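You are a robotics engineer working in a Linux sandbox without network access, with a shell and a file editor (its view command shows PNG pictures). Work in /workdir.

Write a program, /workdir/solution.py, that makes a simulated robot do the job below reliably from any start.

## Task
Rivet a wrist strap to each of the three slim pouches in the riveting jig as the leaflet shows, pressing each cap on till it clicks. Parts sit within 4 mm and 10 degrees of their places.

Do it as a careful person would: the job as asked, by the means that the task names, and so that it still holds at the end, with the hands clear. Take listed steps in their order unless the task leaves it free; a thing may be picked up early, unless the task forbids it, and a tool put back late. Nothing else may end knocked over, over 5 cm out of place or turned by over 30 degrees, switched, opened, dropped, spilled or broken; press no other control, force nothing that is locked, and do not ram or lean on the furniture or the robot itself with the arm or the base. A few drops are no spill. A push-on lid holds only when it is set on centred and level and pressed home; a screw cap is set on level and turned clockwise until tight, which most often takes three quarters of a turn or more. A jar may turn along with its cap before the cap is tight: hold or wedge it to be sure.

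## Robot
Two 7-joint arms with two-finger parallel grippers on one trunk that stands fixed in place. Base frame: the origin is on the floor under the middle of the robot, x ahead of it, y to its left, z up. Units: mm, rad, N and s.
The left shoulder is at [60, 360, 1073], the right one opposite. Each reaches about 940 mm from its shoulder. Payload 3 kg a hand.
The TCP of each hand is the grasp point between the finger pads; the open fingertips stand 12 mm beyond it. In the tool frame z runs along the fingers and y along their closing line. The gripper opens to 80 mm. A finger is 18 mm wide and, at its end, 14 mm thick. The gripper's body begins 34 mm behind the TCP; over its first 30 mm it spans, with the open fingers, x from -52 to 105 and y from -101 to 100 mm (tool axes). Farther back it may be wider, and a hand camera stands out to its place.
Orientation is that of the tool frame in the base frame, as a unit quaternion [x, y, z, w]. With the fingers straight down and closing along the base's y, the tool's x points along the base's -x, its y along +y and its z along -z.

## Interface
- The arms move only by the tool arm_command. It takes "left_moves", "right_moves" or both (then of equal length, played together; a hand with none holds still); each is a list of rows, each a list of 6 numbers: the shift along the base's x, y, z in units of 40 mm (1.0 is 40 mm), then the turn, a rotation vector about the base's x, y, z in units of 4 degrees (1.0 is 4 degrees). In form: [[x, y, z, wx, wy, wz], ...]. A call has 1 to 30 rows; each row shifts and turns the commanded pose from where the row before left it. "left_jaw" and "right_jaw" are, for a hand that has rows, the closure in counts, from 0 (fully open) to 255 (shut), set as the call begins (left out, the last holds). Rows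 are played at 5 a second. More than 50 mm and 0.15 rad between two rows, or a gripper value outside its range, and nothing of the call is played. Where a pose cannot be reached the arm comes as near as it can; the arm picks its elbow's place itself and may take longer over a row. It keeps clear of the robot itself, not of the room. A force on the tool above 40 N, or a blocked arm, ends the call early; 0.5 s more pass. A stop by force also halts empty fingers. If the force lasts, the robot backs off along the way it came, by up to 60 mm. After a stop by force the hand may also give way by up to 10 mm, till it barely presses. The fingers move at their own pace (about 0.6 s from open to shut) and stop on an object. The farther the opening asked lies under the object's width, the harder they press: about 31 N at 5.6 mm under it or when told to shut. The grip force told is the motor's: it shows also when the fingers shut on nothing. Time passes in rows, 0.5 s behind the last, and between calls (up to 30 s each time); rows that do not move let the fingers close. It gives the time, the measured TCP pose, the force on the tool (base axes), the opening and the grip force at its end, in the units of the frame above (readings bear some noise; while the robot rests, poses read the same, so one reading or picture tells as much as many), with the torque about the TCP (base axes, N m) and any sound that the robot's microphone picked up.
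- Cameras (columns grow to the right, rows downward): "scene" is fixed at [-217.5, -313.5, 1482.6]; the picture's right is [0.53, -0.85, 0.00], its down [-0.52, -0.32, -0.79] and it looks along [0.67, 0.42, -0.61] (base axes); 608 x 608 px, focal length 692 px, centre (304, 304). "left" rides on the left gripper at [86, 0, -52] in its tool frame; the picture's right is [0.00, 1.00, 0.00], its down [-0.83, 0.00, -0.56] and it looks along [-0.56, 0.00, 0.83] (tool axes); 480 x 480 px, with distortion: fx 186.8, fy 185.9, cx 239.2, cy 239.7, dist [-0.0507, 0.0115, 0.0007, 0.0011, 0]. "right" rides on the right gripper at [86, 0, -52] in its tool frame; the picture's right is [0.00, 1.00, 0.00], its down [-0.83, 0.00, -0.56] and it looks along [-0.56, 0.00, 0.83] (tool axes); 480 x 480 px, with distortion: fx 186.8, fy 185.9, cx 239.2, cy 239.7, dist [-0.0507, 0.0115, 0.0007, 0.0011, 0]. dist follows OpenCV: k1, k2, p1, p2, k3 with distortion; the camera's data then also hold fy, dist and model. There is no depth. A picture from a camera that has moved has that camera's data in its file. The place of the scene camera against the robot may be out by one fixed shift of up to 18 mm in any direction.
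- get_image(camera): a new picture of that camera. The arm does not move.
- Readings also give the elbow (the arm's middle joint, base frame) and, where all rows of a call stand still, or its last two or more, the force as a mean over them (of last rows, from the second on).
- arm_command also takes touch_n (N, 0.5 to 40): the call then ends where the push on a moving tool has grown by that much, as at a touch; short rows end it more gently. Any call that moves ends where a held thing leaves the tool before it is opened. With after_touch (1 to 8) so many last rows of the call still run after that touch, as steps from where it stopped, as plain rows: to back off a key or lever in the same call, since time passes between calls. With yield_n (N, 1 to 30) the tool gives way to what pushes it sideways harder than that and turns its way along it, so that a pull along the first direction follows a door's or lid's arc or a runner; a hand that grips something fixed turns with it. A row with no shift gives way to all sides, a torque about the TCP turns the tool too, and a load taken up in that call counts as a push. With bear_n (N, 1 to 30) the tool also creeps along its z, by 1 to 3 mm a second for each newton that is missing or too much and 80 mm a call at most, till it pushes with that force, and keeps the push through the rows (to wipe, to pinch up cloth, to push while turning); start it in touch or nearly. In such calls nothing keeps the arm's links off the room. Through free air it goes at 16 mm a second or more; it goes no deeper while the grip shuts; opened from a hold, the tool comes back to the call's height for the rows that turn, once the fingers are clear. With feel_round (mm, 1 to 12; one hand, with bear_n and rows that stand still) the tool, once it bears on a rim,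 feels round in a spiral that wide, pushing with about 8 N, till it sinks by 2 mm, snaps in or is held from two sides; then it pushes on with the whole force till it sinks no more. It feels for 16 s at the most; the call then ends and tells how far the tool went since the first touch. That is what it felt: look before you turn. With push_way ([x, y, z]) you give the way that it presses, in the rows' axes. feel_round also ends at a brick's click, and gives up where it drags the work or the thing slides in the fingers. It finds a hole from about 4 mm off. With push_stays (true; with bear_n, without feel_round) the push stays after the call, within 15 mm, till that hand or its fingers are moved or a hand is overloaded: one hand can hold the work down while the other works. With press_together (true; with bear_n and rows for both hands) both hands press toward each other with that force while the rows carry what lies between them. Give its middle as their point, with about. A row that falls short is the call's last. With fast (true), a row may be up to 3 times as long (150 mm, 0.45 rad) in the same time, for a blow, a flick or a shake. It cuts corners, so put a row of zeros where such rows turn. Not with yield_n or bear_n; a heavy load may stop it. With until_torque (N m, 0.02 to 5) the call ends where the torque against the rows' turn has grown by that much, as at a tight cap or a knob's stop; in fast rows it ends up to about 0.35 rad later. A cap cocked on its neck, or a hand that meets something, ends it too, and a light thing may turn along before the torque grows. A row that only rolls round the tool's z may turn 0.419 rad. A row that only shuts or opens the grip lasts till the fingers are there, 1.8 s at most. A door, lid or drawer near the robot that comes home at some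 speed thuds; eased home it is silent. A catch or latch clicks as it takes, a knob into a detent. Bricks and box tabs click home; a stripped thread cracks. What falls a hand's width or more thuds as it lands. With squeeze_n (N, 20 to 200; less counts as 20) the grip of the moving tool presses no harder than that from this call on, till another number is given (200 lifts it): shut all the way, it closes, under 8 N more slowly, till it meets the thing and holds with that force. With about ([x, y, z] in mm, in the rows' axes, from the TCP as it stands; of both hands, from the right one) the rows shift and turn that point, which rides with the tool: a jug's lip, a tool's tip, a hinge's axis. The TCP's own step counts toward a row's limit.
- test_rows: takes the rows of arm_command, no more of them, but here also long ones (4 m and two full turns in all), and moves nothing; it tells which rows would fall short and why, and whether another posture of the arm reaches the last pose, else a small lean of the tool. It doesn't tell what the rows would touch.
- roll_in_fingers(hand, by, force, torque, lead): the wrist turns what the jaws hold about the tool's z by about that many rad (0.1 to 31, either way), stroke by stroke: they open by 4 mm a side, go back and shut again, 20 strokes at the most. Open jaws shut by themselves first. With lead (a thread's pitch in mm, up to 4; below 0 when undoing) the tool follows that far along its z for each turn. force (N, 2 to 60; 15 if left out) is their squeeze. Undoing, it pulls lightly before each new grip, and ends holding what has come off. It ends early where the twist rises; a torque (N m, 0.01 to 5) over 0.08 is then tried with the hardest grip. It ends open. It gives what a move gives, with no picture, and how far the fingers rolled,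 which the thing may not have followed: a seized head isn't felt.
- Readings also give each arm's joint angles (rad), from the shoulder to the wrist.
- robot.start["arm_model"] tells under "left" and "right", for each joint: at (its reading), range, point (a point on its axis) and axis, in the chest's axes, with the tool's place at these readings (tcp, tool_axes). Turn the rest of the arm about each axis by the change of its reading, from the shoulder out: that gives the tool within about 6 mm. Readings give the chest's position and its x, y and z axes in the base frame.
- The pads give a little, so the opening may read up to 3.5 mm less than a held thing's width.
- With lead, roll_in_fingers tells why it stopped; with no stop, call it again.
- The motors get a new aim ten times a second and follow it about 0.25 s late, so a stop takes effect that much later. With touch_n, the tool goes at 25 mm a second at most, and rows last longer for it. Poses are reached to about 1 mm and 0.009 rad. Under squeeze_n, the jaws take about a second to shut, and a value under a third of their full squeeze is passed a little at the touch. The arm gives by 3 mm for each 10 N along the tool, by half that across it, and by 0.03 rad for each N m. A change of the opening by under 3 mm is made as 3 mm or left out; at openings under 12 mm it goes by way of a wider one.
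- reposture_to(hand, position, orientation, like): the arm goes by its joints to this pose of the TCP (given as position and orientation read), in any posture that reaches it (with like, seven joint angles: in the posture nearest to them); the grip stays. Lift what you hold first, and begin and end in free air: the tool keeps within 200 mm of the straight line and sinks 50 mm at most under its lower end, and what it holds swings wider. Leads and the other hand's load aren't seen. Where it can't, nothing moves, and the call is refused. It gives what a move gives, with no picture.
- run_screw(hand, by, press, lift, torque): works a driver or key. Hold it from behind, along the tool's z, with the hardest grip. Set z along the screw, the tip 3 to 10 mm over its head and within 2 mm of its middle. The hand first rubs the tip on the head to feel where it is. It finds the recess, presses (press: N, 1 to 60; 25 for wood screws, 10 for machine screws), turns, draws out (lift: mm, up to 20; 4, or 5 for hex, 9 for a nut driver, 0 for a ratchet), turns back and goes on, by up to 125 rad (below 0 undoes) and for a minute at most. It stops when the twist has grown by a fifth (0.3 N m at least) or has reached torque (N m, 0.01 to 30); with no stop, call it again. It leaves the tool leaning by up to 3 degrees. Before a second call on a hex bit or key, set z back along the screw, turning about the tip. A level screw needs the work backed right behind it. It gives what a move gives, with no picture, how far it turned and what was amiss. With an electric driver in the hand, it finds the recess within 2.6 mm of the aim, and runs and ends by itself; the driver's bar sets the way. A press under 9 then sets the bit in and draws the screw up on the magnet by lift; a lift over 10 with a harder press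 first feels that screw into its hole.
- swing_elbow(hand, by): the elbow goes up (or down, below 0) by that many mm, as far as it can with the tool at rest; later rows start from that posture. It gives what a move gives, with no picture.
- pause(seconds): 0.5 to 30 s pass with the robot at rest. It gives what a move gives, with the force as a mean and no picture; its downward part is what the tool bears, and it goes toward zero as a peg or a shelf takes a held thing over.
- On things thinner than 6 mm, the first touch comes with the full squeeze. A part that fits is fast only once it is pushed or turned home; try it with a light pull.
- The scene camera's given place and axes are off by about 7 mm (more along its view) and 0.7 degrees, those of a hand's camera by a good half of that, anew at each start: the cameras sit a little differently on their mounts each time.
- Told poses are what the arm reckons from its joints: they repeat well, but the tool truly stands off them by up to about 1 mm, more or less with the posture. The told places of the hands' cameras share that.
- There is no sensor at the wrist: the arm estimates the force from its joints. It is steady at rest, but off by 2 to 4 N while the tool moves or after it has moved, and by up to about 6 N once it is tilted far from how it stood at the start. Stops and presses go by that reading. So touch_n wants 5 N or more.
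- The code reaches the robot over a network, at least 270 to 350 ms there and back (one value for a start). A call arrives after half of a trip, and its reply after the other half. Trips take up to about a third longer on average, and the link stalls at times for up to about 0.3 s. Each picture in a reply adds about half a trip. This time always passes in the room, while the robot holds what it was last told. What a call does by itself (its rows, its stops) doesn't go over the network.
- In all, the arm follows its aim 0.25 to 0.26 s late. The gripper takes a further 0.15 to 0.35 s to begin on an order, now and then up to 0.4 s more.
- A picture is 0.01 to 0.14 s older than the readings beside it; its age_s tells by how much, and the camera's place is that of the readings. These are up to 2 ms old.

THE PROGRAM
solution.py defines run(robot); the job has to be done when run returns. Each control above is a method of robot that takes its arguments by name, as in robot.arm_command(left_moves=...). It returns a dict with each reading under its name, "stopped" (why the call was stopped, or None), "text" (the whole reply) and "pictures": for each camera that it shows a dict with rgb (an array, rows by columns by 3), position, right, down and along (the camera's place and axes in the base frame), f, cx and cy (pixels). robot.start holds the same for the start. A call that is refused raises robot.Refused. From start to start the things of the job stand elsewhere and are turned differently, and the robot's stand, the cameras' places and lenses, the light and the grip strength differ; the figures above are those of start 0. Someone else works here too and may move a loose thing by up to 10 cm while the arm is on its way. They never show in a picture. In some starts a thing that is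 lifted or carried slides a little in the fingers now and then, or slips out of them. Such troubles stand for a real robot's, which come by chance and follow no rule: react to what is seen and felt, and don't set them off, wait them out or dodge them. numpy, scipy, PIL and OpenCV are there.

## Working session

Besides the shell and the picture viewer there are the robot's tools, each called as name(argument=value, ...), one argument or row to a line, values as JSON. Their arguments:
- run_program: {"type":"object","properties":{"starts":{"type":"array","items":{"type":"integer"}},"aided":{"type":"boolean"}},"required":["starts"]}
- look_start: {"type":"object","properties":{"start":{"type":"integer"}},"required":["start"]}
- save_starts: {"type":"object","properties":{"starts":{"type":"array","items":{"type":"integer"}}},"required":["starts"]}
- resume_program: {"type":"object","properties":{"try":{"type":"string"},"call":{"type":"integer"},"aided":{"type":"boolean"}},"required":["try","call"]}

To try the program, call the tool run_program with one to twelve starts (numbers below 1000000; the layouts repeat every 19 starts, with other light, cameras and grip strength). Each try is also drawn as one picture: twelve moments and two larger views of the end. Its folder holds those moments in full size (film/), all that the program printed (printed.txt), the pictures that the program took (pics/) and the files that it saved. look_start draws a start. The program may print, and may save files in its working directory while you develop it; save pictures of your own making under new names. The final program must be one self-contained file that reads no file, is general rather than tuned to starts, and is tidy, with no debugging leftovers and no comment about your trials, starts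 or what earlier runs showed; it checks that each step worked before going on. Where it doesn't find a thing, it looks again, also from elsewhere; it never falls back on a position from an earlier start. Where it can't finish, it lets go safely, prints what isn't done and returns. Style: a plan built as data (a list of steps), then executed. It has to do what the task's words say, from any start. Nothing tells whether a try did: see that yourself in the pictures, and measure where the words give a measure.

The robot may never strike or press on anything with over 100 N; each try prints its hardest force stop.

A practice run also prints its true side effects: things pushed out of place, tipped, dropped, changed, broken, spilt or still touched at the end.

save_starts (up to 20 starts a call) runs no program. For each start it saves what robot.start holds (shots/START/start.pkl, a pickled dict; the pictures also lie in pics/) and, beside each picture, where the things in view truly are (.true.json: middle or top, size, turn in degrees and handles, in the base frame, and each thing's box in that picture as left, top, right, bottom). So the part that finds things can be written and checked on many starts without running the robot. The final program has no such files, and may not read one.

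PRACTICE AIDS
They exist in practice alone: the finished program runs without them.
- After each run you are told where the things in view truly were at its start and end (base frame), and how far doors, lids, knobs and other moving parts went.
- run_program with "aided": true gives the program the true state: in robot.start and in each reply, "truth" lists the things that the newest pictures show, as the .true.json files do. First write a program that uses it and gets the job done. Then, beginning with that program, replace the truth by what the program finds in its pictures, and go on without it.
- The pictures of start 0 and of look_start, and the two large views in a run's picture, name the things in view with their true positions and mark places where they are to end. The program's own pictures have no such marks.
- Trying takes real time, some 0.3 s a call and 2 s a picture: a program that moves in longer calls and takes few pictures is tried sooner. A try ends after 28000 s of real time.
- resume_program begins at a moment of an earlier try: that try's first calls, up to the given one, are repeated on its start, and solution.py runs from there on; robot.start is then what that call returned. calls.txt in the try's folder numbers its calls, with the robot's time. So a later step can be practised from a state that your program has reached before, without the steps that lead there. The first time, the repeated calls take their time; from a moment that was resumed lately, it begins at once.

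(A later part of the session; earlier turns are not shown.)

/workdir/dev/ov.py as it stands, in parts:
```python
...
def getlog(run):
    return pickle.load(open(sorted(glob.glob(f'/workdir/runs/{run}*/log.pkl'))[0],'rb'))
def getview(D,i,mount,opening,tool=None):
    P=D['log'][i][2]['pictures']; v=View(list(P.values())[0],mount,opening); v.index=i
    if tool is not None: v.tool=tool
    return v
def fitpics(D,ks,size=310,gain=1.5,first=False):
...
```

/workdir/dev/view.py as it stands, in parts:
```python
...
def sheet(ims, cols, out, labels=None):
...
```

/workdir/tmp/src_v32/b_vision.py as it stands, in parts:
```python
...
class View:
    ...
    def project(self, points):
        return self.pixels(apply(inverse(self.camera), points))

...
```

```bash
cd /workdir && cat dev/nt.sh; dev/nt.sh 038_start55 55 270 170; echo ------; dev/nt.sh 038_start74 55 240 170
```

```text
#!/bin/bash
# nt.sh RUN from to : notes between two calls
awk -v a=$2 -v b=$3 '/^  #[0-9]+ /{n=substr($1,2)+0} n>=a && n<=b' /workdir/runs/$1*/notes.txt | sed -e 's/Grip(pose=array//; s/  */ /g' | cut -c1-${4:-200}
 #55 t=113.8 l [548.3, -18.5, 791.4] F [0.6, -0.5, -0.2] w 20.2 {'left_jaw': 191} 
 fit53 post_shape pics [56] at [545.15 -18.36 740.08] yaw 0.0 lean 0.0 moved [0.01 0.05 0. ] support 0.79
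 #57 t=116.9 l [550.4, -18.9, 757.0] F [-0.1, -0.9, 0.1] w 20.2 {'touch_n': 8} 
 #58 t=119.0 l [550.4, -18.9, 757.2] F [0.2, -0.9, 0.5] w 3.1 {'left_jaw': 255} 
 #59 t=120.5 l [550.0, -18.3, 797.3] F [0.4, -0.4, -1.9] w 3.4 
 #60 t=124.3 l [473.9, 258.3, 797.5] F [0.6, -0.9, -1.0] w 3.4 
 fit54 anvil_shape pics [61] at [469.85 259.42 759.68] yaw 0.4 lean 0.0 moved [0.86 0.46 0. ] support 0.82
 fit55 <lambda> pics [61] at [468.32 258.27 780.06] yaw 10.7 lean 0.2 moved [ 0.38 -0.22 0. ] support 0.83
 #62 t=126.2 l [475.8, 260.4, 783.7] F [0.4, -0.8, -0.9] w 3.4 
 #63 t=127.7 l [475.2, 259.4, 780.0] F [0.0, -2.0, -1.1] w 3.4 
 #64 t=129.9 l [475.5, 259.2, 775.6] F [0.1, 0.5, -1.9] w 3.4 {'touch_n': 5} stopped in row 7 (left hand): the force on the tool changed by as much as was asked; the comm
height post 1.5 off [-0.12 -0.29] left
 #65 t=131.1 l [475.5, 259.1, 779.7] F [-0.4, -0.1, -2.0] w 3.4 
 #66 t=132.2 l [475.6, 259.2, 779.6] F [-0.3, -0.2, -1.9] w 3.4 
 #67 t=134.3 l [475.2, 260.4, 775.8] F [0.1, -1.4, 1.3] w 3.4 {'touch_n': 5} stopped in row 6 (left hand): the force on the tool changed by as much as was asked; the comm
height post 1.7 off [-0.42 0.88] left
 #68 t=135.3 l [475.3, 260.2, 779.5] F [1.3, 0.2, -0.3] w 3.4 
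 #69 t=136.4 l [475.7, 258.3, 779.4] F [0.0, -0.4, -2.3] w 3.4 
 #70 t=138.4 l [475.8, 259.2, 775.9] F [0.1, -0.1, -0.2] w 3.4 {'touch_n': 5} stopped in row 5 (left hand): the force on the tool changed by as much as was asked; the com
height post 1.8 off [ 0.18 -0.32] left
 #71 t=139.6 l [475.5, 258.6, 779.7] F [-0.5, -0.3, -1.9] w 3.4 
 #72 t=140.8 l [477.1, 260.4, 780.0] F [-0.9, -1.9, -1.5] w 3.4 
 #73 t=142.8 l [475.9, 260.2, 775.9] F [-0.1, -0.3, -1.0] w 3.4 {'touch_n': 5} stopped in row 6 (left hand): the force on the tool changed by as much as was asked; the co
height post 1.8 off [0.28 0.68] left
 #74 t=143.9 l [476.2, 260.7, 779.4] F [0.3, -1.2, -0.9] w 3.4 
 #75 t=145.2 l [474.7, 258.5, 780.4] F [0.6, -0.9, -0.7] w 3.4 
 #76 t=147.7 l [474.8, 259.4, 773.5] F [2.1, -1.1, -1.0] w 3.4 {'touch_n': 5} stopped in row 8 (left hand): the force on the tool changed by as much as was asked; the com
height post -0.6 off [-0.82 -0.12] left
 #77 t=149.6 l [474.1, 260.1, 773.7] F [0.1, -0.5, -1.3] w 22.4 {'left_jaw': 185} 
 #78 t=151.2 l [473.7, 259.3, 798.3] F [-0.4, -0.4, -1.1] w 22.4 
 fit56 post_shape pics [79] at [469.03 259.21 756.88] yaw 0.4 lean 0.0 moved [-0.82 -0.21 -0. ] support 0.83
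== set a post into the middle anvil (call 80)
grip post [ 556.88 -272.95 740.08] right ([ 561.88, -272.95, 757.08, 0. , 0. ]), opening=20, width=3.4, grade=0)
 #80 t=155.3 l [330.2, 559.8, 999.9] F [0.5, -0.4, -1.1] w 22.4 
 #81 t=158.3 r [561.0, -271.9, 792.4] F [-1.3, 0.4, 1.0] w 19.6 {'right_jaw': 191} 
 fit57 post_shape pics [82] at [ 552.66 -277.34 740.08] yaw 0.0 lean 0.0 moved [-4.22 -4.38 -0. ] support 0.01
 #83 t=160.7 r [628.4, -272.5, 793.6] F [-0.9, 0.8, 1.0] w 29.7 {'right_jaw': 159} 
 #85 t=163.3 r [568.2, -260.6, 792.6] F [-0.8, 1.0, 1.4] w 29.7 {'right_jaw': 159} 
 #87 t=167.1 r [568.3, -282.8, 792.5] F [-0.4, 1.0, -0.4] w 29.7 {'right_jaw': 159} 
 fit58 post_shape pics [84, 86, 88] at [ 554.13 -267.7 740.08] yaw 0.0 lean 0.0 moved [ 0.25 0.26 -0. ] support 0.01
 fit59 post_shape pics [84, 86, 88] at [ 561.29 -276.95 742.49] yaw -60.0 lean 39.0 moved [-0.3 -0.23 -0.67] support 0.02
 fit60 post_shape pics [84, 86, 88] at [ 560.71 -277.45 742.91] yaw -40.0 lean 41.8 moved [-0.2 -0.15 -0.25] support 0.02
 fit61 post_shape pics [84, 86, 88] at [ 562.37 -281.25 742.98] yaw 100.0 lean 40.0 moved [ 0.05 0.24 -0.18] support 0.02
 fit62 post_shape pics [84, 86, 88] at [ 558.23 -274.88 746.76] yaw 180.0 lean 109.0 moved [ 0.13 0.07 -0.09] support 0.02
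 fit63 post_shape pics [84, 86, 88] at [ 558.49 -280.11 746.71] yaw -165.0 lean 109.0 moved [ 0.27 -0.18 -0.14] support 0.02
 fit64 post_shape pics [84, 86, 88] at [ 559.24 -276.17 746.73] yaw 165.0 lean 109.0 moved [ 0.01 -0.19 -0.12] support 0.02
examined post [ 556.88 -272.95 740.08] -> [ 554.13 -267.7 740.08] 0 0 0.014165265
[89] set a post into the middle anvil: a post was no longer where it had been
== set a post into the middle anvil (call 89)
 #89 t=170.2 r [532.4, -211.8, 858.4] F [-1.6, 0.7, 0.3] w 80.1 {'right_jaw': 0} 
 #91 t=172.2 r [532.7, -332.7, 858.8] F [-0.6, 1.3, 0.0] w 80.1 {'right_jaw': 0} 
 #93 t=174.1 r [593.5, -332.4, 857.6] F [-1.1, 0.5, 0.2] w 80.1 {'right_jaw': 0} 
 #95 t=176.9 r [633.3, -213.7, 857.5] F [-1.5, 0.2, 2.1] w 80.1 {'right_jaw': 0} 
 fit65 post_shape pics [96, 94, 92] at [ 609.35 -278.47 740.08] yaw -0.0 lean 0.0 moved [0.27 0.22 0. ] support 0.72
 fit66 post_shape pics [96, 94, 92] at [ 611.51 -277.07 741.87] yaw -160.1 lean 41.8 moved [ 1.01 0.74 -1.29] support 0.65
 fit67 post_shape pics [96, 94, 92] at [ 611.35 -278.32 742.56] yaw -179.9 lean 43.7 moved [ 1.7 0.37 -0.6 ] support 0.57
 fit68 post_shape pics [96, 94, 92] at [ 611.29 -278.38 742.56] yaw 159.8 lean 42.9 moved [ 1.79 1.19 -0.6 ] support 0.60
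 fit69 post_shape pics [96, 94, 92] at [ 606.41 -279.48 746.03] yaw -150.0 lean 109.0 moved [ 0.61 0.1 -0.82] support 0.61
 fit70 post_shape pics [96, 94, 92] at [ 606.24 -278.91 746. ] yaw -165.0 lean 109.0 moved [ 0.81 -0.24 -0.85] support 0.61
 fit71 post_shape pics [96, 94, 92] at [ 606.28 -278.55 745.98] yaw -180.0 lean 108.9 moved [ 0.98 0.14 -0.88] support 0.63
grip post [ 609.35 -278.47 740.08] right ([ 614.35, -278.47, 757.08, -0. , 0. ]), opening=20, width=3.4, grade=0)
 #97 t=180.8 r [614.4, -276.1, 792.1] F [-0.9, 0.6, 0.4] w 20.2 {'right_jaw': 191} 
 fit72 post_shape pics [98] at [ 608.98 -278.15 740.08] yaw -0.0 lean 0.0 moved [-0.37 0.32 -0. ] support 0.66
 #99 t=183.9 r [614.0, -277.1, 756.7] F [-0.6, 1.1, 0.6] w 20.2 {'touch_n': 8} 
 #100 t=185.9 r [613.9, -277.3, 756.7] F [-0.6, 1.2, 0.6] w 3.4 {'right_jaw': 255} 
 #101 t=187.4 r [613.5, -277.5, 795.9] F [-1.1, 1.3, 0.4] w 3.4 
 #102 t=193.1 r [473.9, 164.5, 796.2] F [-0.7, 0.2, 1.2] w 3.4 
 fit73 anvil_shape pics [103] at [469.76 164.14 759.68] yaw 0.4 lean 0.0 moved [0.19 0.18 0. ] support 0.90
 fit74 <lambda> pics [103] at [470.11 163.28 779.58] yaw 0.2 lean 0.1 moved [ 0.42 -0.14 -0. ] support 0.86
 #104 t=194.9 r [474.2, 165.1, 784.2] F [-0.9, 0.7, 0.7] w 3.4 
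 #105 t=196.5 r [474.3, 165.3, 778.3] F [-0.6, 0.7, 0.7] w 3.4 
 #106 t=198.9 r [474.2, 165.6, 773.0] F [-0.5, 0.5, 0.9] w 3.4 {'touch_n': 5} stopped in row 7 (right hand): the force on the tool changed by as much as was asked; the co
height post -0.2 off [0.3 0.29] right
 #107 t=200.8 r [474.2, 165.6, 772.9] F [-0.6, 0.6, 0.8] w 22.4 {'right_jaw': 185} 
 #108 t=202.5 r [473.6, 165.8, 797.6] F [-0.5, 1.2, 1.0] w 22.4 
 fit75 post_shape pics [109] at [468.96 164.74 756.88] yaw 0.4 lean 0.0 moved [-0.8 0.6 -0. ] support 0.81
== set a post into the right anvil (call 110)
grip post [565.32 -46.72 746.84] right ([566.09, -32.56, 753.04, 56.87, 0. ]), opening=21.0, width=3.4, grade=2.3)
 #110 t=205.6 r [566.5, -31.9, 792.5] F [-1.4, 0.3, 0.4] w 22.4 {'right_jaw': 188} 
 fit76 post_shape pics [111] at [565.26 -46.68 746.23] yaw -90.0 lean 109.0 moved [-0.06 0.04 -0.61] support 0.81
 #112 t=208.9 r [565.4, -31.6, 752.1] F [-0.2, 0.3, 0.4] w 22.4 {'touch_n': 8} 
 #113 t=210.4 r [565.5, -31.6, 752.0] F [-0.9, 0.3, 1.3] w 22.4 {'touch_n': 5} stopped in row 3 (right hand): the force on the tool changed by as much as was asked; the c
 #114 t=212.5 r [565.5, -31.6, 752.0] F [-0.8, 0.4, 0.7] w 2.5 {'right_jaw': 255} 
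 #115 t=215.2 r [565.1, -31.5, 792.8] F [-0.6, 0.8, -0.1] w 2.5 {'touch_n': 10} 
 #116 t=218.4 r [426.2, -24.8, 792.8] F [-0.1, 1.0, 0.0] w 2.5 
 #117 t=219.6 r [426.2, -24.4, 777.6] F [0.0, 1.5, -0.2] w 2.5 
 #118 t=224.4 r [426.4, -23.8, 752.1] F [0.2, 1.6, 1.6] w 2.5 {'touch_n': 6} stopped in row 20 (right hand): the force on the tool changed by as much as was asked; the co
 #119 t=226.3 r [426.3, -23.7, 752.1] F [0.0, 1.5, 1.5] w 22.4 {'right_jaw': 182} 
 #120 t=228.0 r [425.8, -24.6, 776.9] F [-0.4, 0.5, 1.2] w 22.4 
 #121 t=229.7 r [425.9, -25.0, 792.1] F [-1.9, 0.8, 1.8] w 30.5 {'right_jaw': 159} 
 #122 t=231.7 r [490.6, -31.6, 793.1] F [-1.1, 0.8, 0.5] w 30.5 {'right_jaw': 159} 
 #124 t=234.3 r [431.4, -20.5, 792.9] F [-0.6, 0.4, 1.3] w 30.5 {'right_jaw': 159} 
 #126 t=238.1 r [430.8, -44.3, 792.7] F [-0.8, 0.7, 1.4] w 30.5 {'right_jaw': 159} 
 fit77 post_shape pics [123, 125, 127] at [413.79 -26.86 740.08] yaw 0.0 lean 0.0 moved [ 0.21 0.41 -0. ] support 0.34
 fit78 post_shape pics [123, 125, 127] at [417.33 -26.34 740.33] yaw -179.9 lean 37.1 moved [ 0.18 0.92 -2.83] support 0.36
 fit79 post_shape pics [123, 125, 127] at [415.63 -30.28 741.29] yaw 140.0 lean 38.2 moved [ 0.08 -0.37 -1.87] support 0.33
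 fit80 post_shape pics [123, 125, 127] at [415.81 -27.42 743.8 ] yaw 160.1 lean 38.2 moved [-0.19 0.73 0.64] support 0.34
 fit81 post_shape pics [123, 125, 127] at [410.3 -27.89 746.43] yaw -165.0 lean 109.0 moved [ 0.38 0.35 -0.42] support 0.33
 fit82 post_shape pics [123, 125, 127] at [410.95 -29.27 746.27] yaw -150.0 lean 109.0 moved [ 0.64 -0.12 -0.58] support 0.27
 fit83 post_shape pics [123, 125, 127] at [410.79 -27.43 745.78] yaw 180.0 lean 108.9 moved [-0.01 -0.16 -1.07] support 0.36
examined post [419.58 -33.26 740.08] -> [413.79 -26.86 740.08] 0 0 0.34173992
 #128 t=241.3 r [396.0, 27.7, 858.0] F [-0.4, 1.8, -0.3] w 80.1 {'right_jaw': 0} 
 #130 t=243.4 r [395.6, -93.4, 858.4] F [-0.8, 1.4, 1.8] w 80.1 {'right_jaw': 0} 
 #132 t=246.2 r [495.4, -92.2, 858.3] F [-0.5, 1.3, 0.7] w 80.1 {'right_jaw': 0} 
 #134 t=249.0 r [496.4, 27.3, 857.4] F [-0.2, 1.2, 0.9] w 80.1 {'right_jaw': 0} 
 fit84 post_shape pics [135, 133, 129] at [409.62 -28.62 740.08] yaw 0.0 lean 0.0 moved [-0.42 -0.73 -0. ] support 0.28
 fit85 post_shape pics [135, 133, 129] at [411.75 -27.95 741.33] yaw 40.0 lean 40.3 moved [ 0.68 0.59 -1.83] support 0.50
 fit86 post_shape pics [135, 133, 129] at [419.26 -30.6 742.33] yaw 160.2 lean 45.8 moved [ 0.8 -0.84 -0.83] support 0.46
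 fit87 post_shape pics [135, 133, 129] at [416.13 -21.17 741.59] yaw -140.0 lean 39.7 moved [ 0.12 1.06 -1.57] support 0.41
 fit88 post_shape pics [135, 133, 129] at [410.07 -25.99 747.27] yaw 180.0 lean 109.0 moved [-0.19 -0.11 0.42] support 0.34
 fit89 post_shape pics [135, 133, 129] at [410.26 -28.03 746.93] yaw -165.0 lean 109.0 moved [-0.13 -0.16 0.08] support 0.40
 fit90 post_shape pics [135, 133, 129] at [412.49 -28.99 746.87] yaw -135.0 lean 108.9 moved [ 1.12 -0.43 0.02] support 0.45
 #136 t=253.2 r [484.3, -25.8, 793.2] F [-0.9, 1.0, 0.4] w 30.5 {'right_jaw': 159} 
 #138 t=255.8 r [425.2, -14.6, 792.9] F [-1.0, 0.4, 1.3] w 30.5 {'right_jaw': 159} 
 #140 t=259.7 r [424.9, -37.5, 792.9] F [-0.8, 0.6, 0.8] w 30.5 {'right_jaw': 159} 
 fit91 post_shape pics [137, 139, 141] at [409.95 -25.13 740.08] yaw 0.0 lean 0.0 moved [-0.09 -0.24 -0. ] support 0.37
 fit92 post_shape pics [137, 139, 141] at [414.31 -21.88 742.82] yaw -120.1 lean 44.2 moved [-0.02 0.78 -0.34] support 0.39
 fit93 post_shape pics [137, 139, 141] at [416.44 -26.41 742.05] yaw 160.1 lean 36.5 moved [-0.02 0.35 -1.11] support 0.38
 fit94 post_shape pics [137, 139, 141] at [416.24 -26.33 741.62] yaw 179.8 lean 34.1 moved [-0.37 -0.45 -1.54] support 0.43
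 fit95 post_shape pics [137, 139, 141] at [411.16 -25.92 745.54] yaw 180.0 lean 109.0 moved [ 0.9 -0.04 -1.31] support 0.39
 fit96 post_shape pics [137, 139, 141] at [411.15 -26.93 746.11] yaw -165.0 lean 109.0 moved [ 0.77 -0.07 -0.74] support 0.41
 fit97 post_shape pics [137, 139, 141] at [410.96 -26.61 746.57] yaw -150.0 lean 108.9 moved [ 0.19 0.17 -0.28] support 0.37
examined post [414.04 -26.88 740.08] -> [409.95 -25.13 740.08] 0 0 0.37244022
 fit98 post_shape pics [135, 129] at [610.12 320.01 740.08] yaw -0.0 lean 0.0 moved [ 0.22 -0.35 0. ] support 0.39
 fit99 post_shape pics [135, 129] at [618.19 324.71 741.91] yaw -140.8 lean 33.5 moved [ 0.32 -2.3 -1.26] support 0.51
 fit100 post_shape pics [135, 129] at [617.3 322.69 742.72] yaw -160.2 lean 33.3 moved [-0.01 -2.55 -0.44] support 0.59
 fit101 post_shape pics [135, 129] at [616.2 321.25 743.81] yaw -179.2 lean 48.1 moved [ 0.73 -1.11 0.65] support 0.53
 fit102 post_shape pics [135, 129] at [616.3 330.01 747.03] yaw 30.0 lean 108.9 moved [-0.88 1.76 0.18] support 0.45
 fit103 post_shape pics [135, 129] at [617.04 331.03 746.68] yaw 45.0 lean 108.4 moved [-0.54 -0. -0.17] support 0.50
 fit104 post_shape pics [135, 129] at [614.78 324.28 746.59] yaw -165.0 lean 109.0 moved [ 0.53 -1.1 -0.26] support 0.43
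 fit105 post_shape pics [135, 129] at [608.4 318.42 750.08] yaw 0.0 lean 0.0 moved [-1.51 -1.01 -0. ] support 0.43
 fit106 post_shape pics [135, 129] at [607.73 319.36 751.31] yaw 40.0 lean 40.1 moved [-0.2 1.59 -1.85] support 0.47
 fit107 post_shape pics [135, 129] at [608.05 319.85 751.64] yaw 59.8 lean 34.2 moved [-0.56 1.65 -1.53] support 0.44
 fit108 post_shape pics [135, 129] at [608.6 319.38 753.28] yaw 80.5 lean 28.4 moved [-0.85 1.48 0.11] support 0.50
 fit109 post_shape pics [135, 129] at [613.81 323.66 757.27] yaw 15.0 lean 109.0 moved [0.26 2.25 0.42] support 0.45
 fit110 post_shape pics [135, 129] at [614.17 320.69 757.48] yaw 30.0 lean 109.0 moved [0.99 0.37 0.62] support 0.42
 fit111 post_shape pics [135, 129] at [613.68 322.98 757.37] yaw 45.0 lean 109.0 moved [1.11 0.88 0.52] support 0.44
 #142 t=265.4 r [329.9, -559.2, 999.5] F [-0.3, 0.3, 0.5] w 30.5 
 #143 t=268.9 l [552.5, 323.5, 794.0] F [1.3, -0.6, -1.3] w 30.2 {'left_jaw': 159} 
 #145 t=271.7 l [570.5, 367.8, 792.3] F [0.8, -1.5, -1.2] w 30.2 {'left_jaw': 159} 
 fit112 post_shape pics [144, 146] at [613.21 317.2 740.08] yaw -0.0 lean 0.0 moved [ 0.3 -1.16 -0. ] support 0.47
 fit113 post_shape pics [144, 146] at [613.53 317.45 744.11] yaw 100.0 lean 40.1 moved [-0.82 0.62 0.95] support 0.53
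 fit114 post_shape pics [144, 146] at [615.29 317.31 744.99] yaw 120.0 lean 50.4 moved [-0.89 0.17 1.83] support 0.49
 fit115 post_shape pics [144, 146] at [619.78 319.82 743. ] yaw -180.0 lean 40.8 moved [-0.7 0.46 -0.16] support 0.50
 fit116 post_shape pics [144, 146] at [611.17 320.12 747.91] yaw 165.0 lean 109.0 moved [-2.08 0.78 1.06] support 0.48
 fit117 post_shape pics [144, 146] at [623.29 320.41 746.43] yaw -0.0 lean 109.0 moved [-0.4 0.05 -0.43] support 0.51
 fit118 post_shape pics [144, 146] at [612.57 319.9 748.76] yaw 180.0 lean 109.0 moved [-1.55 0.54 1.9 ] support 0.49
 fit119 post_shape pics [144, 146] at [610.27 321.25 750.08] yaw -0.0 lean 0.0 moved [ 0.37 0.82 -0. ] support 0.34
 fit120 post_shape pics [144, 146] at [613.19 321.37 752.88] yaw -80.0 lean 41.4 moved [ 2.74 0.41 -0.28] support 0.48
< truncated lines 153-530 >
...t 0.10
 fit136 post_shape pics [149, 145] at [343.33 -13.14 742.84] yaw -79.9 lean 36.5 moved [ 0.04 -0.06 -0.25] support 0.14
 fit137 post_shape pics [149, 145] at [345.84 -12.4 742.92] yaw -99.8 lean 44.8 moved [ 0.65 0.68 -0.16] support 0.10
 fit138 post_shape pics [149, 145] at [347.63 -13.64 742.68] yaw -120.0 lean 40.8 moved [ 0.61 0.74 -0.4 ] support 0.12
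 fit139 post_shape pics [149, 145] at [343.74 -20.1 746.77] yaw -150.0 lean 109.0 moved [ 0.28 -0.6 0. ] support 0.12
 fit140 post_shape pics [149, 145] at [342.8 -15.95 746.38] yaw 180.0 lean 109.0 moved [-0.16 0.66 -0.39] support 0.15
 fit141 post_shape pics [149, 145] at [342.79 -15.53 746.45] yaw 165.0 lean 108.7 moved [-0.29 0.1 -0.33] support 0.15
 #157 t=293.9 r [417.2, -16.1, 792.4] F [-1.5, -0.1, 1.5] w 30.2 {'right_jaw': 159} 
 #159 t=296.5 r [358.0, -4.7, 793.3] F [-0.5, 0.1, 0.5] w 30.2 {'right_jaw': 159} 
 #161 t=300.2 r [358.2, -27.3, 791.5] F [-0.6, 0.5, -0.4] w 30.2 {'right_jaw': 159} 
 fit142 post_shape pics [158, 160, 162] at [344.43 -15.44 740. ] yaw 0.0 lean 0.0 moved [0.69 0.18 0. ] support 0.06
 fit143 post_shape pics [158, 160, 162] at [345.39 -13.28 742.41] yaw -100.1 lean 36.2 moved [ 0.2 -0.2 -0.67] support 0.08
 fit144 post_shape pics [158, 160, 162] at [341.47 -15.52 742.68] yaw 0.1 lean 42.4 moved [ 0.3 0.1 -0.4] support 0.12
 fit145 post_shape pics [158, 160, 162] at [345.09 -19.32 742.69] yaw 100.0 lean 36.5 moved [-0.09 -0.17 -0.4 ] support 0.08
 fit146 post_shape pics [158, 160, 162] at [341.99 -15.49 745.82] yaw -180.0 lean 109.0 moved [ 0.04 0.12 -0.96] support 0.12
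 fit147 post_shape pics [158, 160, 162] at [342.16 -15.19 745.87] yaw 165.0 lean 109.0 moved [ 0.07 -0.56 -0.91] support 0.13
 fit148 post_shape pics [158, 160, 162] at [342.34 -16.83 745.63] yaw -165.0 lean 109.0 moved [ 0.26 -0.24 -1.15] support 0.12
examined post [345.74 -15.61 740. ] -> [344.43 -15.44 740. ] 0 0 0.06026238
 fit149 post_shape pics [154, 149] at [ 372.47 -165.33 740. ] yaw -0.0 lean 0.0 moved [-0.23 0.21 0. ] support 0.28
 fit150 post_shape pics [154, 149] at [ 366.55 -165.46 742.74] yaw 180.0 lean 37.9 moved [ 0.28 0.08 -0.35] support 0.44
 fit151 post_shape pics [154, 149] at [ 365.82 -163.91 741.78] yaw -160.3 lean 34.1 moved [-0.3 -0.25 -1.3 ] support 0.45
 fit152 post_shape pics [154, 149] at [ 364.34 -166.54 742.93] yaw 160.1 lean 33.2 moved [-0.78 0.89 -0.15] support 0.42
 fit153 post_shape pics [154, 149] at [ 364.26 -169.19 746.72] yaw -60.0 lean 109.0 moved [-0.34 0.63 -0.05] support 0.37
 fit154 post_shape pics [154, 149] at [ 365.6 -168.62 746.52] yaw -45.0 lean 109.0 moved [ 0.22 -0.4 -0.26] support 0.35
 fit155 post_shape pics [154, 149] at [ 366.07 -164.14 745.92] yaw 45.0 lean 109.0 moved [ 0.69 -0.28 -0.85] support 0.42
 #163 t=303.7 r [440.9, -165.7, 791.8] F [-1.7, 1.0, -0.6] w 30.2 {'right_jaw': 159} 
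 #165 t=306.2 r [380.0, -153.8, 792.8] F [-0.8, 0.4, 0.6] w 30.2 {'right_jaw': 159} 
 #167 t=310.0 r [381.3, -178.3, 792.8] F [-1.4, 1.2, 0.6] w 30.2 {'right_jaw': 159} 
 fit156 post_shape pics [164, 166, 168] at [ 370.64 -165.63 740. ] yaw 0.0 lean 0.0 moved [-0.07 -0.09 -0. ] support 0.24
 fit157 post_shape pics [164, 166, 168] at [ 366.8 -165.92 742.76] yaw -0.1 lean 42.7 moved [-0.34 -0.38 -0.33] support 0.28
 fit158 post_shape pics [164, 166, 168] at [ 371.34 -165.46 743.12] yaw 180.0 lean 41.0 moved [0.07 0.08 0.04] support 0.31
 fit159 post_shape pics [164, 166, 168] at [ 371.96 -166.36 742.98] yaw 40.0 lean 38.8 moved [ 0.23 -0.17 -0.1 ] support 0.32
 fit160 post_shape pics [164, 166, 168] at [ 371.67 -166.32 745.93] yaw -150.0 lean 109.0 moved [ 0.24 0.11 -0.84] support 0.30
 fit161 post_shape pics [164, 166, 168] at [ 370.1 -168.74 747.33] yaw -105.0 lean 108.9 moved [0.38 0.46 0.56] support 0.25
 fit162 post_shape pics [164, 166, 168] at [ 371.69 -166.53 745.98] yaw -135.0 lean 108.9 moved [-0.34 0.69 -0.8 ] support 0.31
examined post [ 368.7 -165.54 740. ] -> [ 370.64 -165.63 740. ] 0 0 0.23929094
 fit163 post_shape pics [133, 129, 137] at [400.24 622.64 740. ] yaw 0.0 lean 0.0 moved [-1.52 -0.43 -0. ] support 0.16
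 fit164 post_shape pics [133, 129, 137] at [401.32 623.82 743.04] yaw 0.5 lean 50.0 moved [ 0.13 0.75 -0.05] support 0.15
 fit165 post_shape pics [133, 129, 137] at [408.06 622.44 742.52] yaw 160.0 lean 41.4 moved [ 0.88 0.25 -0.56] support 0.16
 fit166 post_shape pics [133, 129, 137] at [408.21 622.7 742.33] yaw -180.0 lean 39.6 moved [ 0.88 -0.37 -0.76] support 0.18
 fit167 post_shape pics [133, 129, 137] at [402.38 622.13 746.58] yaw -165.0 lean 108.8 moved [ 0.27 0.04 -0.2 ] support 0.15
 fit168 post_shape pics [133, 129, 137] at [402.69 623.42 746.17] yaw -180.0 lean 108.9 moved [ 0.71 0.35 -0.6 ] support 0.14
 fit169 post_shape pics [133, 129, 137] at [401. 620.51 746.7 ] yaw -120.0 lean 108.8 moved [ 0.14 -0.29 -0.07] support 0.13
 #169 t=314.5 r [330.5, -559.4, 998.6] F [-0.7, 1.2, 0.0] w 30.2 
 #170 t=316.7 l [475.3, 625.3, 793.7] F [-0.1, -0.2, -0.2] w 29.9 {'left_jaw': 159} 
 #172 t=319.9 l [330.7, 560.3, 1000.0] F [0.5, -1.6, 1.6] w 29.9 
 #173 t=323.2 l [330.8, 560.4, 999.8] F [1.7, -0.9, 0.6] w 29.9 {'hand': 'left', 'like': [-0.64, -0.6, 0.0, 2.8, 0.0, 0.9, -0.64], 'position': [330.7, 560.3, 1000.0], 'or
 #174 t=325.7 l [415.2, 637.0, 793.2] F [-1.0, -0.1, 1.6] w 29.9 {'left_jaw': 159} 
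 #176 t=329.4 l [415.2, 614.1, 792.4] F [1.7, -0.7, 0.5] w 29.9 {'left_jaw': 159} 
 fit170 post_shape pics [171, 175, 177] at [402.48 624.47 740. ] yaw -0.0 lean 0.0 moved [-0.28 0.4 0. ] support 0.07
 fit171 post_shape pics [171, 175, 177] at [401.67 624.58 743.19] yaw -0.1 lean 52.3 moved [-0.52 -0.49 0.11] support 0.11
 fit172 post_shape pics [171, 175, 177] at [407.04 624.84 743.36] yaw -140.1 lean 39.3 moved [ 0.31 -0.89 0.27] support 0.09
 fit173 post_shape pics [171, 175, 177] at [408.22 624.44 742.44] yaw -160.0 lean 40.8 moved [ 0.04 0.49 -0.64] support 0.10
 fit174 post_shape pics [171, 175, 177] at [403.35 625.25 745.89] yaw 165.0 lean 108.9 moved [ 0.24 0.2 -0.88] support 0.09
 fit175 post_shape pics [171, 175, 177] at [403.41 625.51 745.97] yaw 150.0 lean 108.9 moved [-0.07 -0.45 -0.8 ] support 0.09
 fit176 post_shape pics [171, 175, 177] at [403.31 624.45 745.77] yaw 180.0 lean 108.9 moved [ 0.33 0.38 -1. ] support 0.10
examined post [403.76 625.07 740. ] -> [402.48 624.47 740. ] 0 0 0.068935744
 fit177 post_shape pics [147, 145, 141] at [483.68 89.08 750. ] yaw 0.0 lean 0.0 moved [-0.23 -0.24 -0. ] support 0.83
 fit178 post_shape pics [147, 145, 141] at [481.36 91.01 751.83] yaw -40.0 lean 38.4 moved [ 0.42 0.03 -1.26] support 0.55
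 fit179 post_shape pics [147, 145, 141] at [482.7 89.03 751.14] yaw -0.1 lean 24.1 moved [ 1.36 -0.29 -1.95] support 0.73
 fit180 post_shape pics [147, 145, 141] at [481.06 89.46 752.1 ] yaw -19.4 lean 31.7 moved [ 1.57 -1.74 -0.99] support 0.58
 fit181 post_shape pics [147, 145, 141] at [481.58 92.73 757.08] yaw 120.0 lean 108.9 moved [0.56 0.13 0.3 ] support 0.56
 fit182 post_shape pics [147, 145, 141] at [479.47 88.87 757.39] yaw 180.0 lean 109.0 moved [0.34 0.55 0.62] support 0.53
 fit183 post_shape pics [147, 145, 141] at [479.82 90.81 757.06] yaw 150.0 lean 109.0 moved [ 0.19 -0.4 0.29] support 0.52
grip post [483.68 89.08 750. ] left ([488.38, 90.79, 767. , 20. , 0. ]), opening=20, width=3.4, grade=0)
 #178 t=335.0 l [489.4, 91.2, 790.9] F [-2.7, 0.8, -0.7] w 19.8 {'left_jaw': 191} 
 fit184 post_shape pics [179] at [483.19 89.36 750. ] yaw 0.0 lean 0.0 moved [-0.48 0.28 0. ] support 0.93
 #180 t=338.3 l [487.7, 90.6, 767.3] F [-1.2, -0.9, -0.6] w 19.8 {'touch_n': 8} 
 #181 t=340.3 l [487.7, 90.6, 767.3] F [-1.1, -1.0, -0.5] w 3.2 {'left_jaw': 255} 
 #182 t=341.5 l [487.2, 90.6, 797.1] F [-0.3, 0.6, -1.0] w 3.2 
 #183 t=343.2 l [474.2, 165.2, 797.3] F [-1.4, -1.8, 1.1] w 3.2 
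 fit185 anvil_shape pics [184] at [469.53 164.87 759.6 ] yaw 0.2 lean 0.0 moved [0.14 0.09 0. ] support 0.92
 fit186 <lambda> pics [184] at [469.69 164.86 780.03] yaw -19.8 lean 0.1 moved [-0.06 -0.1 0. ] support 0.96
 #185 t=344.9 l [473.7, 164.4, 784.1] F [0.3, -1.5, 0.6] w 3.2 
 #186 t=346.4 l [474.0, 165.6, 779.5] F [-2.2, -2.1, -0.6] w 3.2 
 #187 t=348.9 l [474.0, 164.9, 773.7] F [-2.2, -0.9, -0.2] w 3.2 {'touch_n': 5} stopped in row 8 (left hand): the force on the tool changed by as much as was asked; the c
height post -0.4 off [ 0.03 -0.27] left
 #188 t=350.6 l [474.1, 164.8, 773.7] F [-2.2, -0.8, -0.2] w 22.3 {'left_jaw': 185} 
 #189 t=352.2 l [474.1, 165.2, 798.6] F [-1.0, -0.3, -1.4] w 22.3 
 fit187 post_shape pics [190] at [469.04 164.37 756.8 ] yaw 0.2 lean 0.0 moved [-0.49 -0.49 -0. ] support 0.78
== set a post into the right anvil (call 191)
grip post [564.55 -46.29 746.77] left ([ 564.53, -32.11, 753. , -119.93, 0. ]), opening=21.0, width=3.4, grade=2.3)
 #191 t=357.0 l [535.9, -32.5, 791.8] F [-0.4, -2.3, -0.3] w 22.3 {'left_jaw': 188} 
 #192 t=358.0 l [564.9, -32.2, 792.4] F [-2.3, -0.4, 0.1] w 22.3 {'left_jaw': 188} 
 fit188 post_shape pics [193] at [565.32 -46.15 746.1 ] yaw -90.0 lean 109.0 moved [ 0.78 0.14 -0.67] support 0.87
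 #194 t=361.1 l [565.1, -31.2, 752.3] F [-1.0, 0.2, 3.4] w 22.3 {'touch_n': 8} 
 #195 t=362.7 l [565.2, -31.3, 752.3] F [-1.2, 0.2, 2.2] w 22.3 {'touch_n': 5} stopped in row 3 (left hand): the force on the tool changed by as much as was asked; the co
 #196 t=364.9 l [565.2, -31.3, 752.4] F [-1.1, 0.1, 1.9] w 2.9 {'left_jaw': 255} 
 #197 t=367.6 l [564.3, -31.4, 791.9] F [-0.5, -1.0, 1.1] w 2.9 {'touch_n': 10} 
 #198 t=369.7 l [535.8, -31.2, 792.7] F [0.8, 0.1, 1.9] w 2.9 
 #199 t=374.2 l [426.3, -25.9, 792.5] F [0.1, -0.6, 0.5] w 2.9 
 #200 t=375.3 l [425.4, -25.9, 778.1] F [-0.2, -2.5, 1.0] w 2.9 
 #201 t=379.9 l [426.1, -25.5, 752.3] F [-0.2, -0.2, 0.1] w 2.9 {'touch_n': 6} stopped in row 19 (left hand): the force on the tool changed by as much as was asked; the c
 #202 t=381.8 l [426.1, -25.6, 752.3] F [-0.6, 0.0, 0.4] w 23.0 {'left_jaw': 182} 
 #203 t=383.4 l [425.6, -25.8, 777.0] F [0.3, 0.2, 0.7] w 23.0 
 #204 t=385.0 l [425.7, -25.4, 792.1] F [1.7, -0.5, 1.9] w 29.9 {'left_jaw': 159} 
 #205 t=386.2 l [507.8, -23.3, 793.2] F [-2.3, -0.6, 1.0] w 29.9 {'left_jaw': 159} 
 #207 t=389.0 l [448.2, -10.8, 792.6] F [-0.8, -0.6, 0.5] w 29.9 {'left_jaw': 159} 
 #209 t=392.7 l [447.4, -33.5, 792.5] F [0.6, 0.9, 3.1] w 29.9 {'left_jaw': 159} 
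 fit189 post_shape pics [206, 208, 210] at [436.24 -21.12 740. ] yaw 0.0 lean 0.0 moved [-0.21 0.39 -0. ] support 0.50
 fit190 post_shape pics [206, 208, 210] at [438.03 -20.61 742.18] yaw -160.0 lean 36.8 moved [ 0.17 0.02 -0.91] support 0.43
 fit191 post_shape pics [206, 208, 210] at [432.77 -28.2 742.8 ] yaw 60.0 lean 40.3 moved [ 0.61 -0.47 -0.28] support 0.44
 fit192 post_shape pics [206, 208, 210] at [438.52 -22.72 742.91] yaw 180.0 lean 38.4 moved [-0.5 -0.22 -0.17] support 0.42
 fit193 post_shape pics [206, 208, 210] at [440.58 -20.64 746.86] yaw 15.0 lean 108.9 moved [-0.52 0.88 0.09] support 0.61
 fit194 post_shape pics [206, 208, 210] at [440.55 -19.86 745.51] yaw 30.0 lean 108.9 moved [ 0.83 -1.25 -1.27] support 0.58
 fit195 post_shape pics [206, 208, 210] at [440.09 -22.49 746.04] yaw -0.0 lean 109.0 moved [-0.14 0.01 -0.73] support 0.40
examined post [436.45 -22.5 740. ] -> [440.58 -20.64 746.86] 15 109 0.7621155
grip post [440.58 -20.64 746.76] left ([437.19, -21.89, 755.73, 20.22, -28. ]), opening=24, width=11.0, grade=1)
 #211 t=396.8 l [437.8, -22.4, 795.1] F [0.8, -1.6, 2.8] w 23.8 {'left_jaw': 178} 
 fit196 post_shape pics [212] at [440.41 -20.34 746.7 ] yaw 15.0 lean 108.9 moved [-0.17 0.3 -0.05] support 0.87
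 #213 t=399.9 l [437.5, -21.1, 755.1] F [-0.2, -0.1, 1.2] w 23.8 {'touch_n': 8} 
 #214 t=401.9 l [437.4, -20.8, 754.9] F [-0.2, -0.6, 0.6] w 10.4 {'left_jaw': 255} 
 #215 t=403.4 l [437.0, -20.7, 794.8] F [-0.8, -0.2, 2.0] w 10.4 
 #216 t=410.5 l [407.5, -27.1, 779.9] F [-0.7, -1.4, 2.5] w 10.4 
 #217 t=411.6 l [405.9, -27.3, 779.3] F [-1.1, -0.8, 0.8] w 10.4 
 #218 t=416.3 l [405.7, -26.0, 754.6] F [-2.0, 0.0, 2.0] w 10.4 {'touch_n': 6} stopped in row 19 (left hand): the force on the tool changed by as much as was asked; the c
 #219 t=418.1 l [405.8, -25.9, 754.7] F [-1.5, 0.2, 1.3] w 25.6 {'left_jaw': 172} 
 #220 t=419.7 l [406.9, -25.2, 779.3] F [-1.9, 1.0, 2.2] w 25.6 
 #221 t=421.3 l [406.2, -25.4, 795.3] F [-0.9, 1.3, 0.1] w 30.6 {'left_jaw': 159} 
 #222 t=427.6 l [484.1, -27.9, 792.3] F [-0.7, -0.5, -1.0] w 30.6 {'left_jaw': 159} 
 #224 t=430.3 l [424.5, -15.0, 793.2] F [-0.4, -0.8, 1.4] w 30.6 {'left_jaw': 159} 
 #226 t=434.0 l [424.3, -38.4, 792.4] F [-0.9, 0.5, -1.1] w 30.6 {'left_jaw': 159} 
 fit197 post_shape pics [223, 225, 227] at [407.15 -27.61 740. ] yaw -0.0 lean 0.0 moved [ 0.32 -0.3 0. ] support 0.70
 fit198 post_shape pics [223, 225, 227] at [408.53 -28.79 741.26] yaw 140.1 lean 33.8 moved [-0.26 0.18 -1.82] support 0.42
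 fit199 post_shape pics [223, 225, 227] at [408.44 -28.16 741.5 ] yaw 160.1 lean 29.9 moved [-0.8 0.03 -1.58] support 0.47
 fit200 post_shape pics [223, 225, 227] at [407.16 -25.53 741.67] yaw -100.0 lean 37.0 moved [-0.1 -0.75 -1.41] support 0.45
 fit201 post_shape pics [223, 225, 227] at [403.91 -29.39 746.61] yaw -150.0 lean 109.0 moved [ 0.37 -0.18 -0.17] support 0.38
 fit202 post_shape pics [223, 225, 227] at [404.45 -30.23 746.61] yaw -135.0 lean 109.0 moved [ 0.3 -0.24 -0.16] support 0.42
 fit203 post_shape pics [223, 225, 227] at [404.73 -24.46 746.53] yaw 135.0 lean 109.0 moved [ 0.58 0.18 -0.24] support 0.50
examined post [412.82 -27.32 740. ] -> [407.15 -27.61 740. ] 0 0 0.70002604
grip post [407.15 -27.61 740. ] left ([412.15, -27.61, 757. , 0. , 0. ]), opening=20, width=3.4, grade=0)
 #228 t=437.4 l [412.1, -27.4, 792.2] F [1.9, 1.5, 1.9] w 20.5 {'left_jaw': 191} 
 fit204 post_shape pics [229] at [407.31 -27.36 740. ] yaw -0.0 lean 0.0 moved [ 0.17 0.25 -0. ] support 0.86
 #230 t=440.3 l [412.9, -27.0, 756.6] F [-2.1, -0.4, 2.5] w 20.5 {'touch_n': 8} 
 #231 t=442.3 l [412.9, -27.0, 756.6] F [-2.0, -0.6, 2.5] w 3.2 {'left_jaw': 255} 
 #232 t=443.7 l [413.0, -27.5, 796.1] F [-1.6, -1.6, -0.1] w 3.2 
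 #233 t=445.8 l [475.6, 70.0, 795.9] F [-1.3, 0.6, 1.3] w 3.2 
 fit205 anvil_shape pics [234] at [469.54 69.67 759.6 ] yaw 0.2 lean 0.0 moved [-0.13 -0.1 0. ] support 0.90
 fit206 <lambda> pics [234] at [469.83 69.51 779.02] yaw 0.1 lean 0.1 moved [ 0.11 -0.11 0. ] support 0.92
 #235 t=447.5 l [475.1, 70.3, 784.6] F [-1.4, 0.3, 1.6] w 3.2 
 #236 t=448.9 l [475.1, 70.3, 779.4] F [-1.0, -0.4, 0.7] w 3.2 
 #237 t=451.1 l [475.7, 69.8, 773.0] F [-0.4, -0.4, 1.1] w 3.2 {'touch_n': 5} stopped in row 7 (left hand): the force on the tool changed by as much as was asked; the com
height post -0.6 off [ 0.3 -0.33] left
 #238 t=452.9 l [475.7, 69.8, 773.0] F [-0.4, -0.5, 1.1] w 22.3 {'left_jaw': 185} 
 #239 t=454.6 l [476.0, 70.2, 798.3] F [0.4, 0.2, 0.5] w 22.3 
 fit207 post_shape pics [240] at [469.71 69.31 756.8 ] yaw 0.2 lean 0.0 moved [ 0.16 -0.36 -0. ] support 0.91
[241] All three straps are riveted.
calls 241 pictures 85 sim None real 743
```

```bash
cd /workdir && dev/nt.sh 038_start55 142 270 130 | grep -E "^(examined|grip|==|\[|glance)" ; cat dev/ov.py | head -60; ls runs/038_start55/pics | head -5
```

```text
examined post [615.9 322.36 740.08] -> [623.29 320.41 746.43] 0 109 0.36614662
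examined post [344.98 -16.81 740.08] -> [342.91 -15.55 740.08] 0 0 0.09788118
examined post [ 440.43 -172.23 740.08] -> [ 445.07 -169.88 747.08] 0 109 0.21630594
examined post [596.97 229.24 750.08] -> [591.65 238.04 756.97] 150 109 0.31725377
examined post [414.04 -26.88 740.08] -> [414.19 -25.66 740.08] 0 0 0.33336
examined post [344.98 -16.81 740.08] -> [342.38 -16.84 746.46] -165 109 -0.01474233
examined post [404.05 624.07 740.08] -> [402.6 624.01 740.08] 0 0 0.110615015
examined post [619.25 20.87 750.08] -> [622.87 13.73 746.93] 15 109 0.33800936
examined post [ 368.4 -166.67 740.08] -> [ 374.81 -165.82 740.08] 0 0 0.2765803
from lib import *
import sys,glob
def getlog(run):
    return pickle.load(open(sorted(glob.glob(f'/workdir/runs/{run}*/log.pkl'))[0],'rb'))
def getview(D,i,mount,opening,tool=None):
    P=D['log'][i][2]['pictures']; v=View(list(P.values())[0],mount,opening); v.index=i
    if tool is not None: v.tool=tool
    return v
def fitpics(D,ks,size=310,gain=1.5,first=False):
    ims=[];lab=[]
    for k in ks:
        f=D['fits'][k]
        for n,(i,m,o) in enumerate(f['views'][:1 if first else 9]):
            v=getview(D,i,m,o,f['tools'][n]); placed=inverse(v.camera)@f['frame']
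            out=globals()[f['shape']](inverse(placed)[:3,3]) if n else f['outline']
            ims.append(overlay(v,[(out,placed)],None,size,gain)); lab.append(f"{k} {f['shape']} pic{i} {f['support']:.2f}")
    return ims,lab
if __name__=='__main__':
    D=getlog(sys.argv[1]); ks=[int(a) for a in sys.argv[2:]] or range(len(D['fits']))
    ims,lab=fitpics(D,ks); sheet(ims,5,'a.png',lab)
000_left.json
000_left.png
000_right.json
000_right.png
000_scene.json
```

```bash
cd /workdir/dev && python - <<'E'
from ov import *
D=getlog('038_start55')
f=D['fits'][83]
ims=[];lab=[]
for k in (83,95):
    f=D['fits'][k]
    for n,(i,m,o) in enumerate(f['views']):
        v=getview(D,i,m,o,f['tools'][n])
        uv=v.project(np.array([[415,-26,744.]]))[0]
        x,y=int(uv[0]),int(uv[1])
        crop=np.clip(v.rgb[max(0,y-30):y+30,max(0,x-30):x+30]*1.5,0,255).astype(np.uint8)
        ims.append(cv2.resize(crop,(310,310),interpolation=cv2.INTER_CUBIC)); lab.append(f'pic{i}')
a,b=fitpics(D,[83]); c,d=fitpics(D,[95])
sheet(ims+a+c,6,'a.png',lab+b+d)
E
```

```text
(no output)
```

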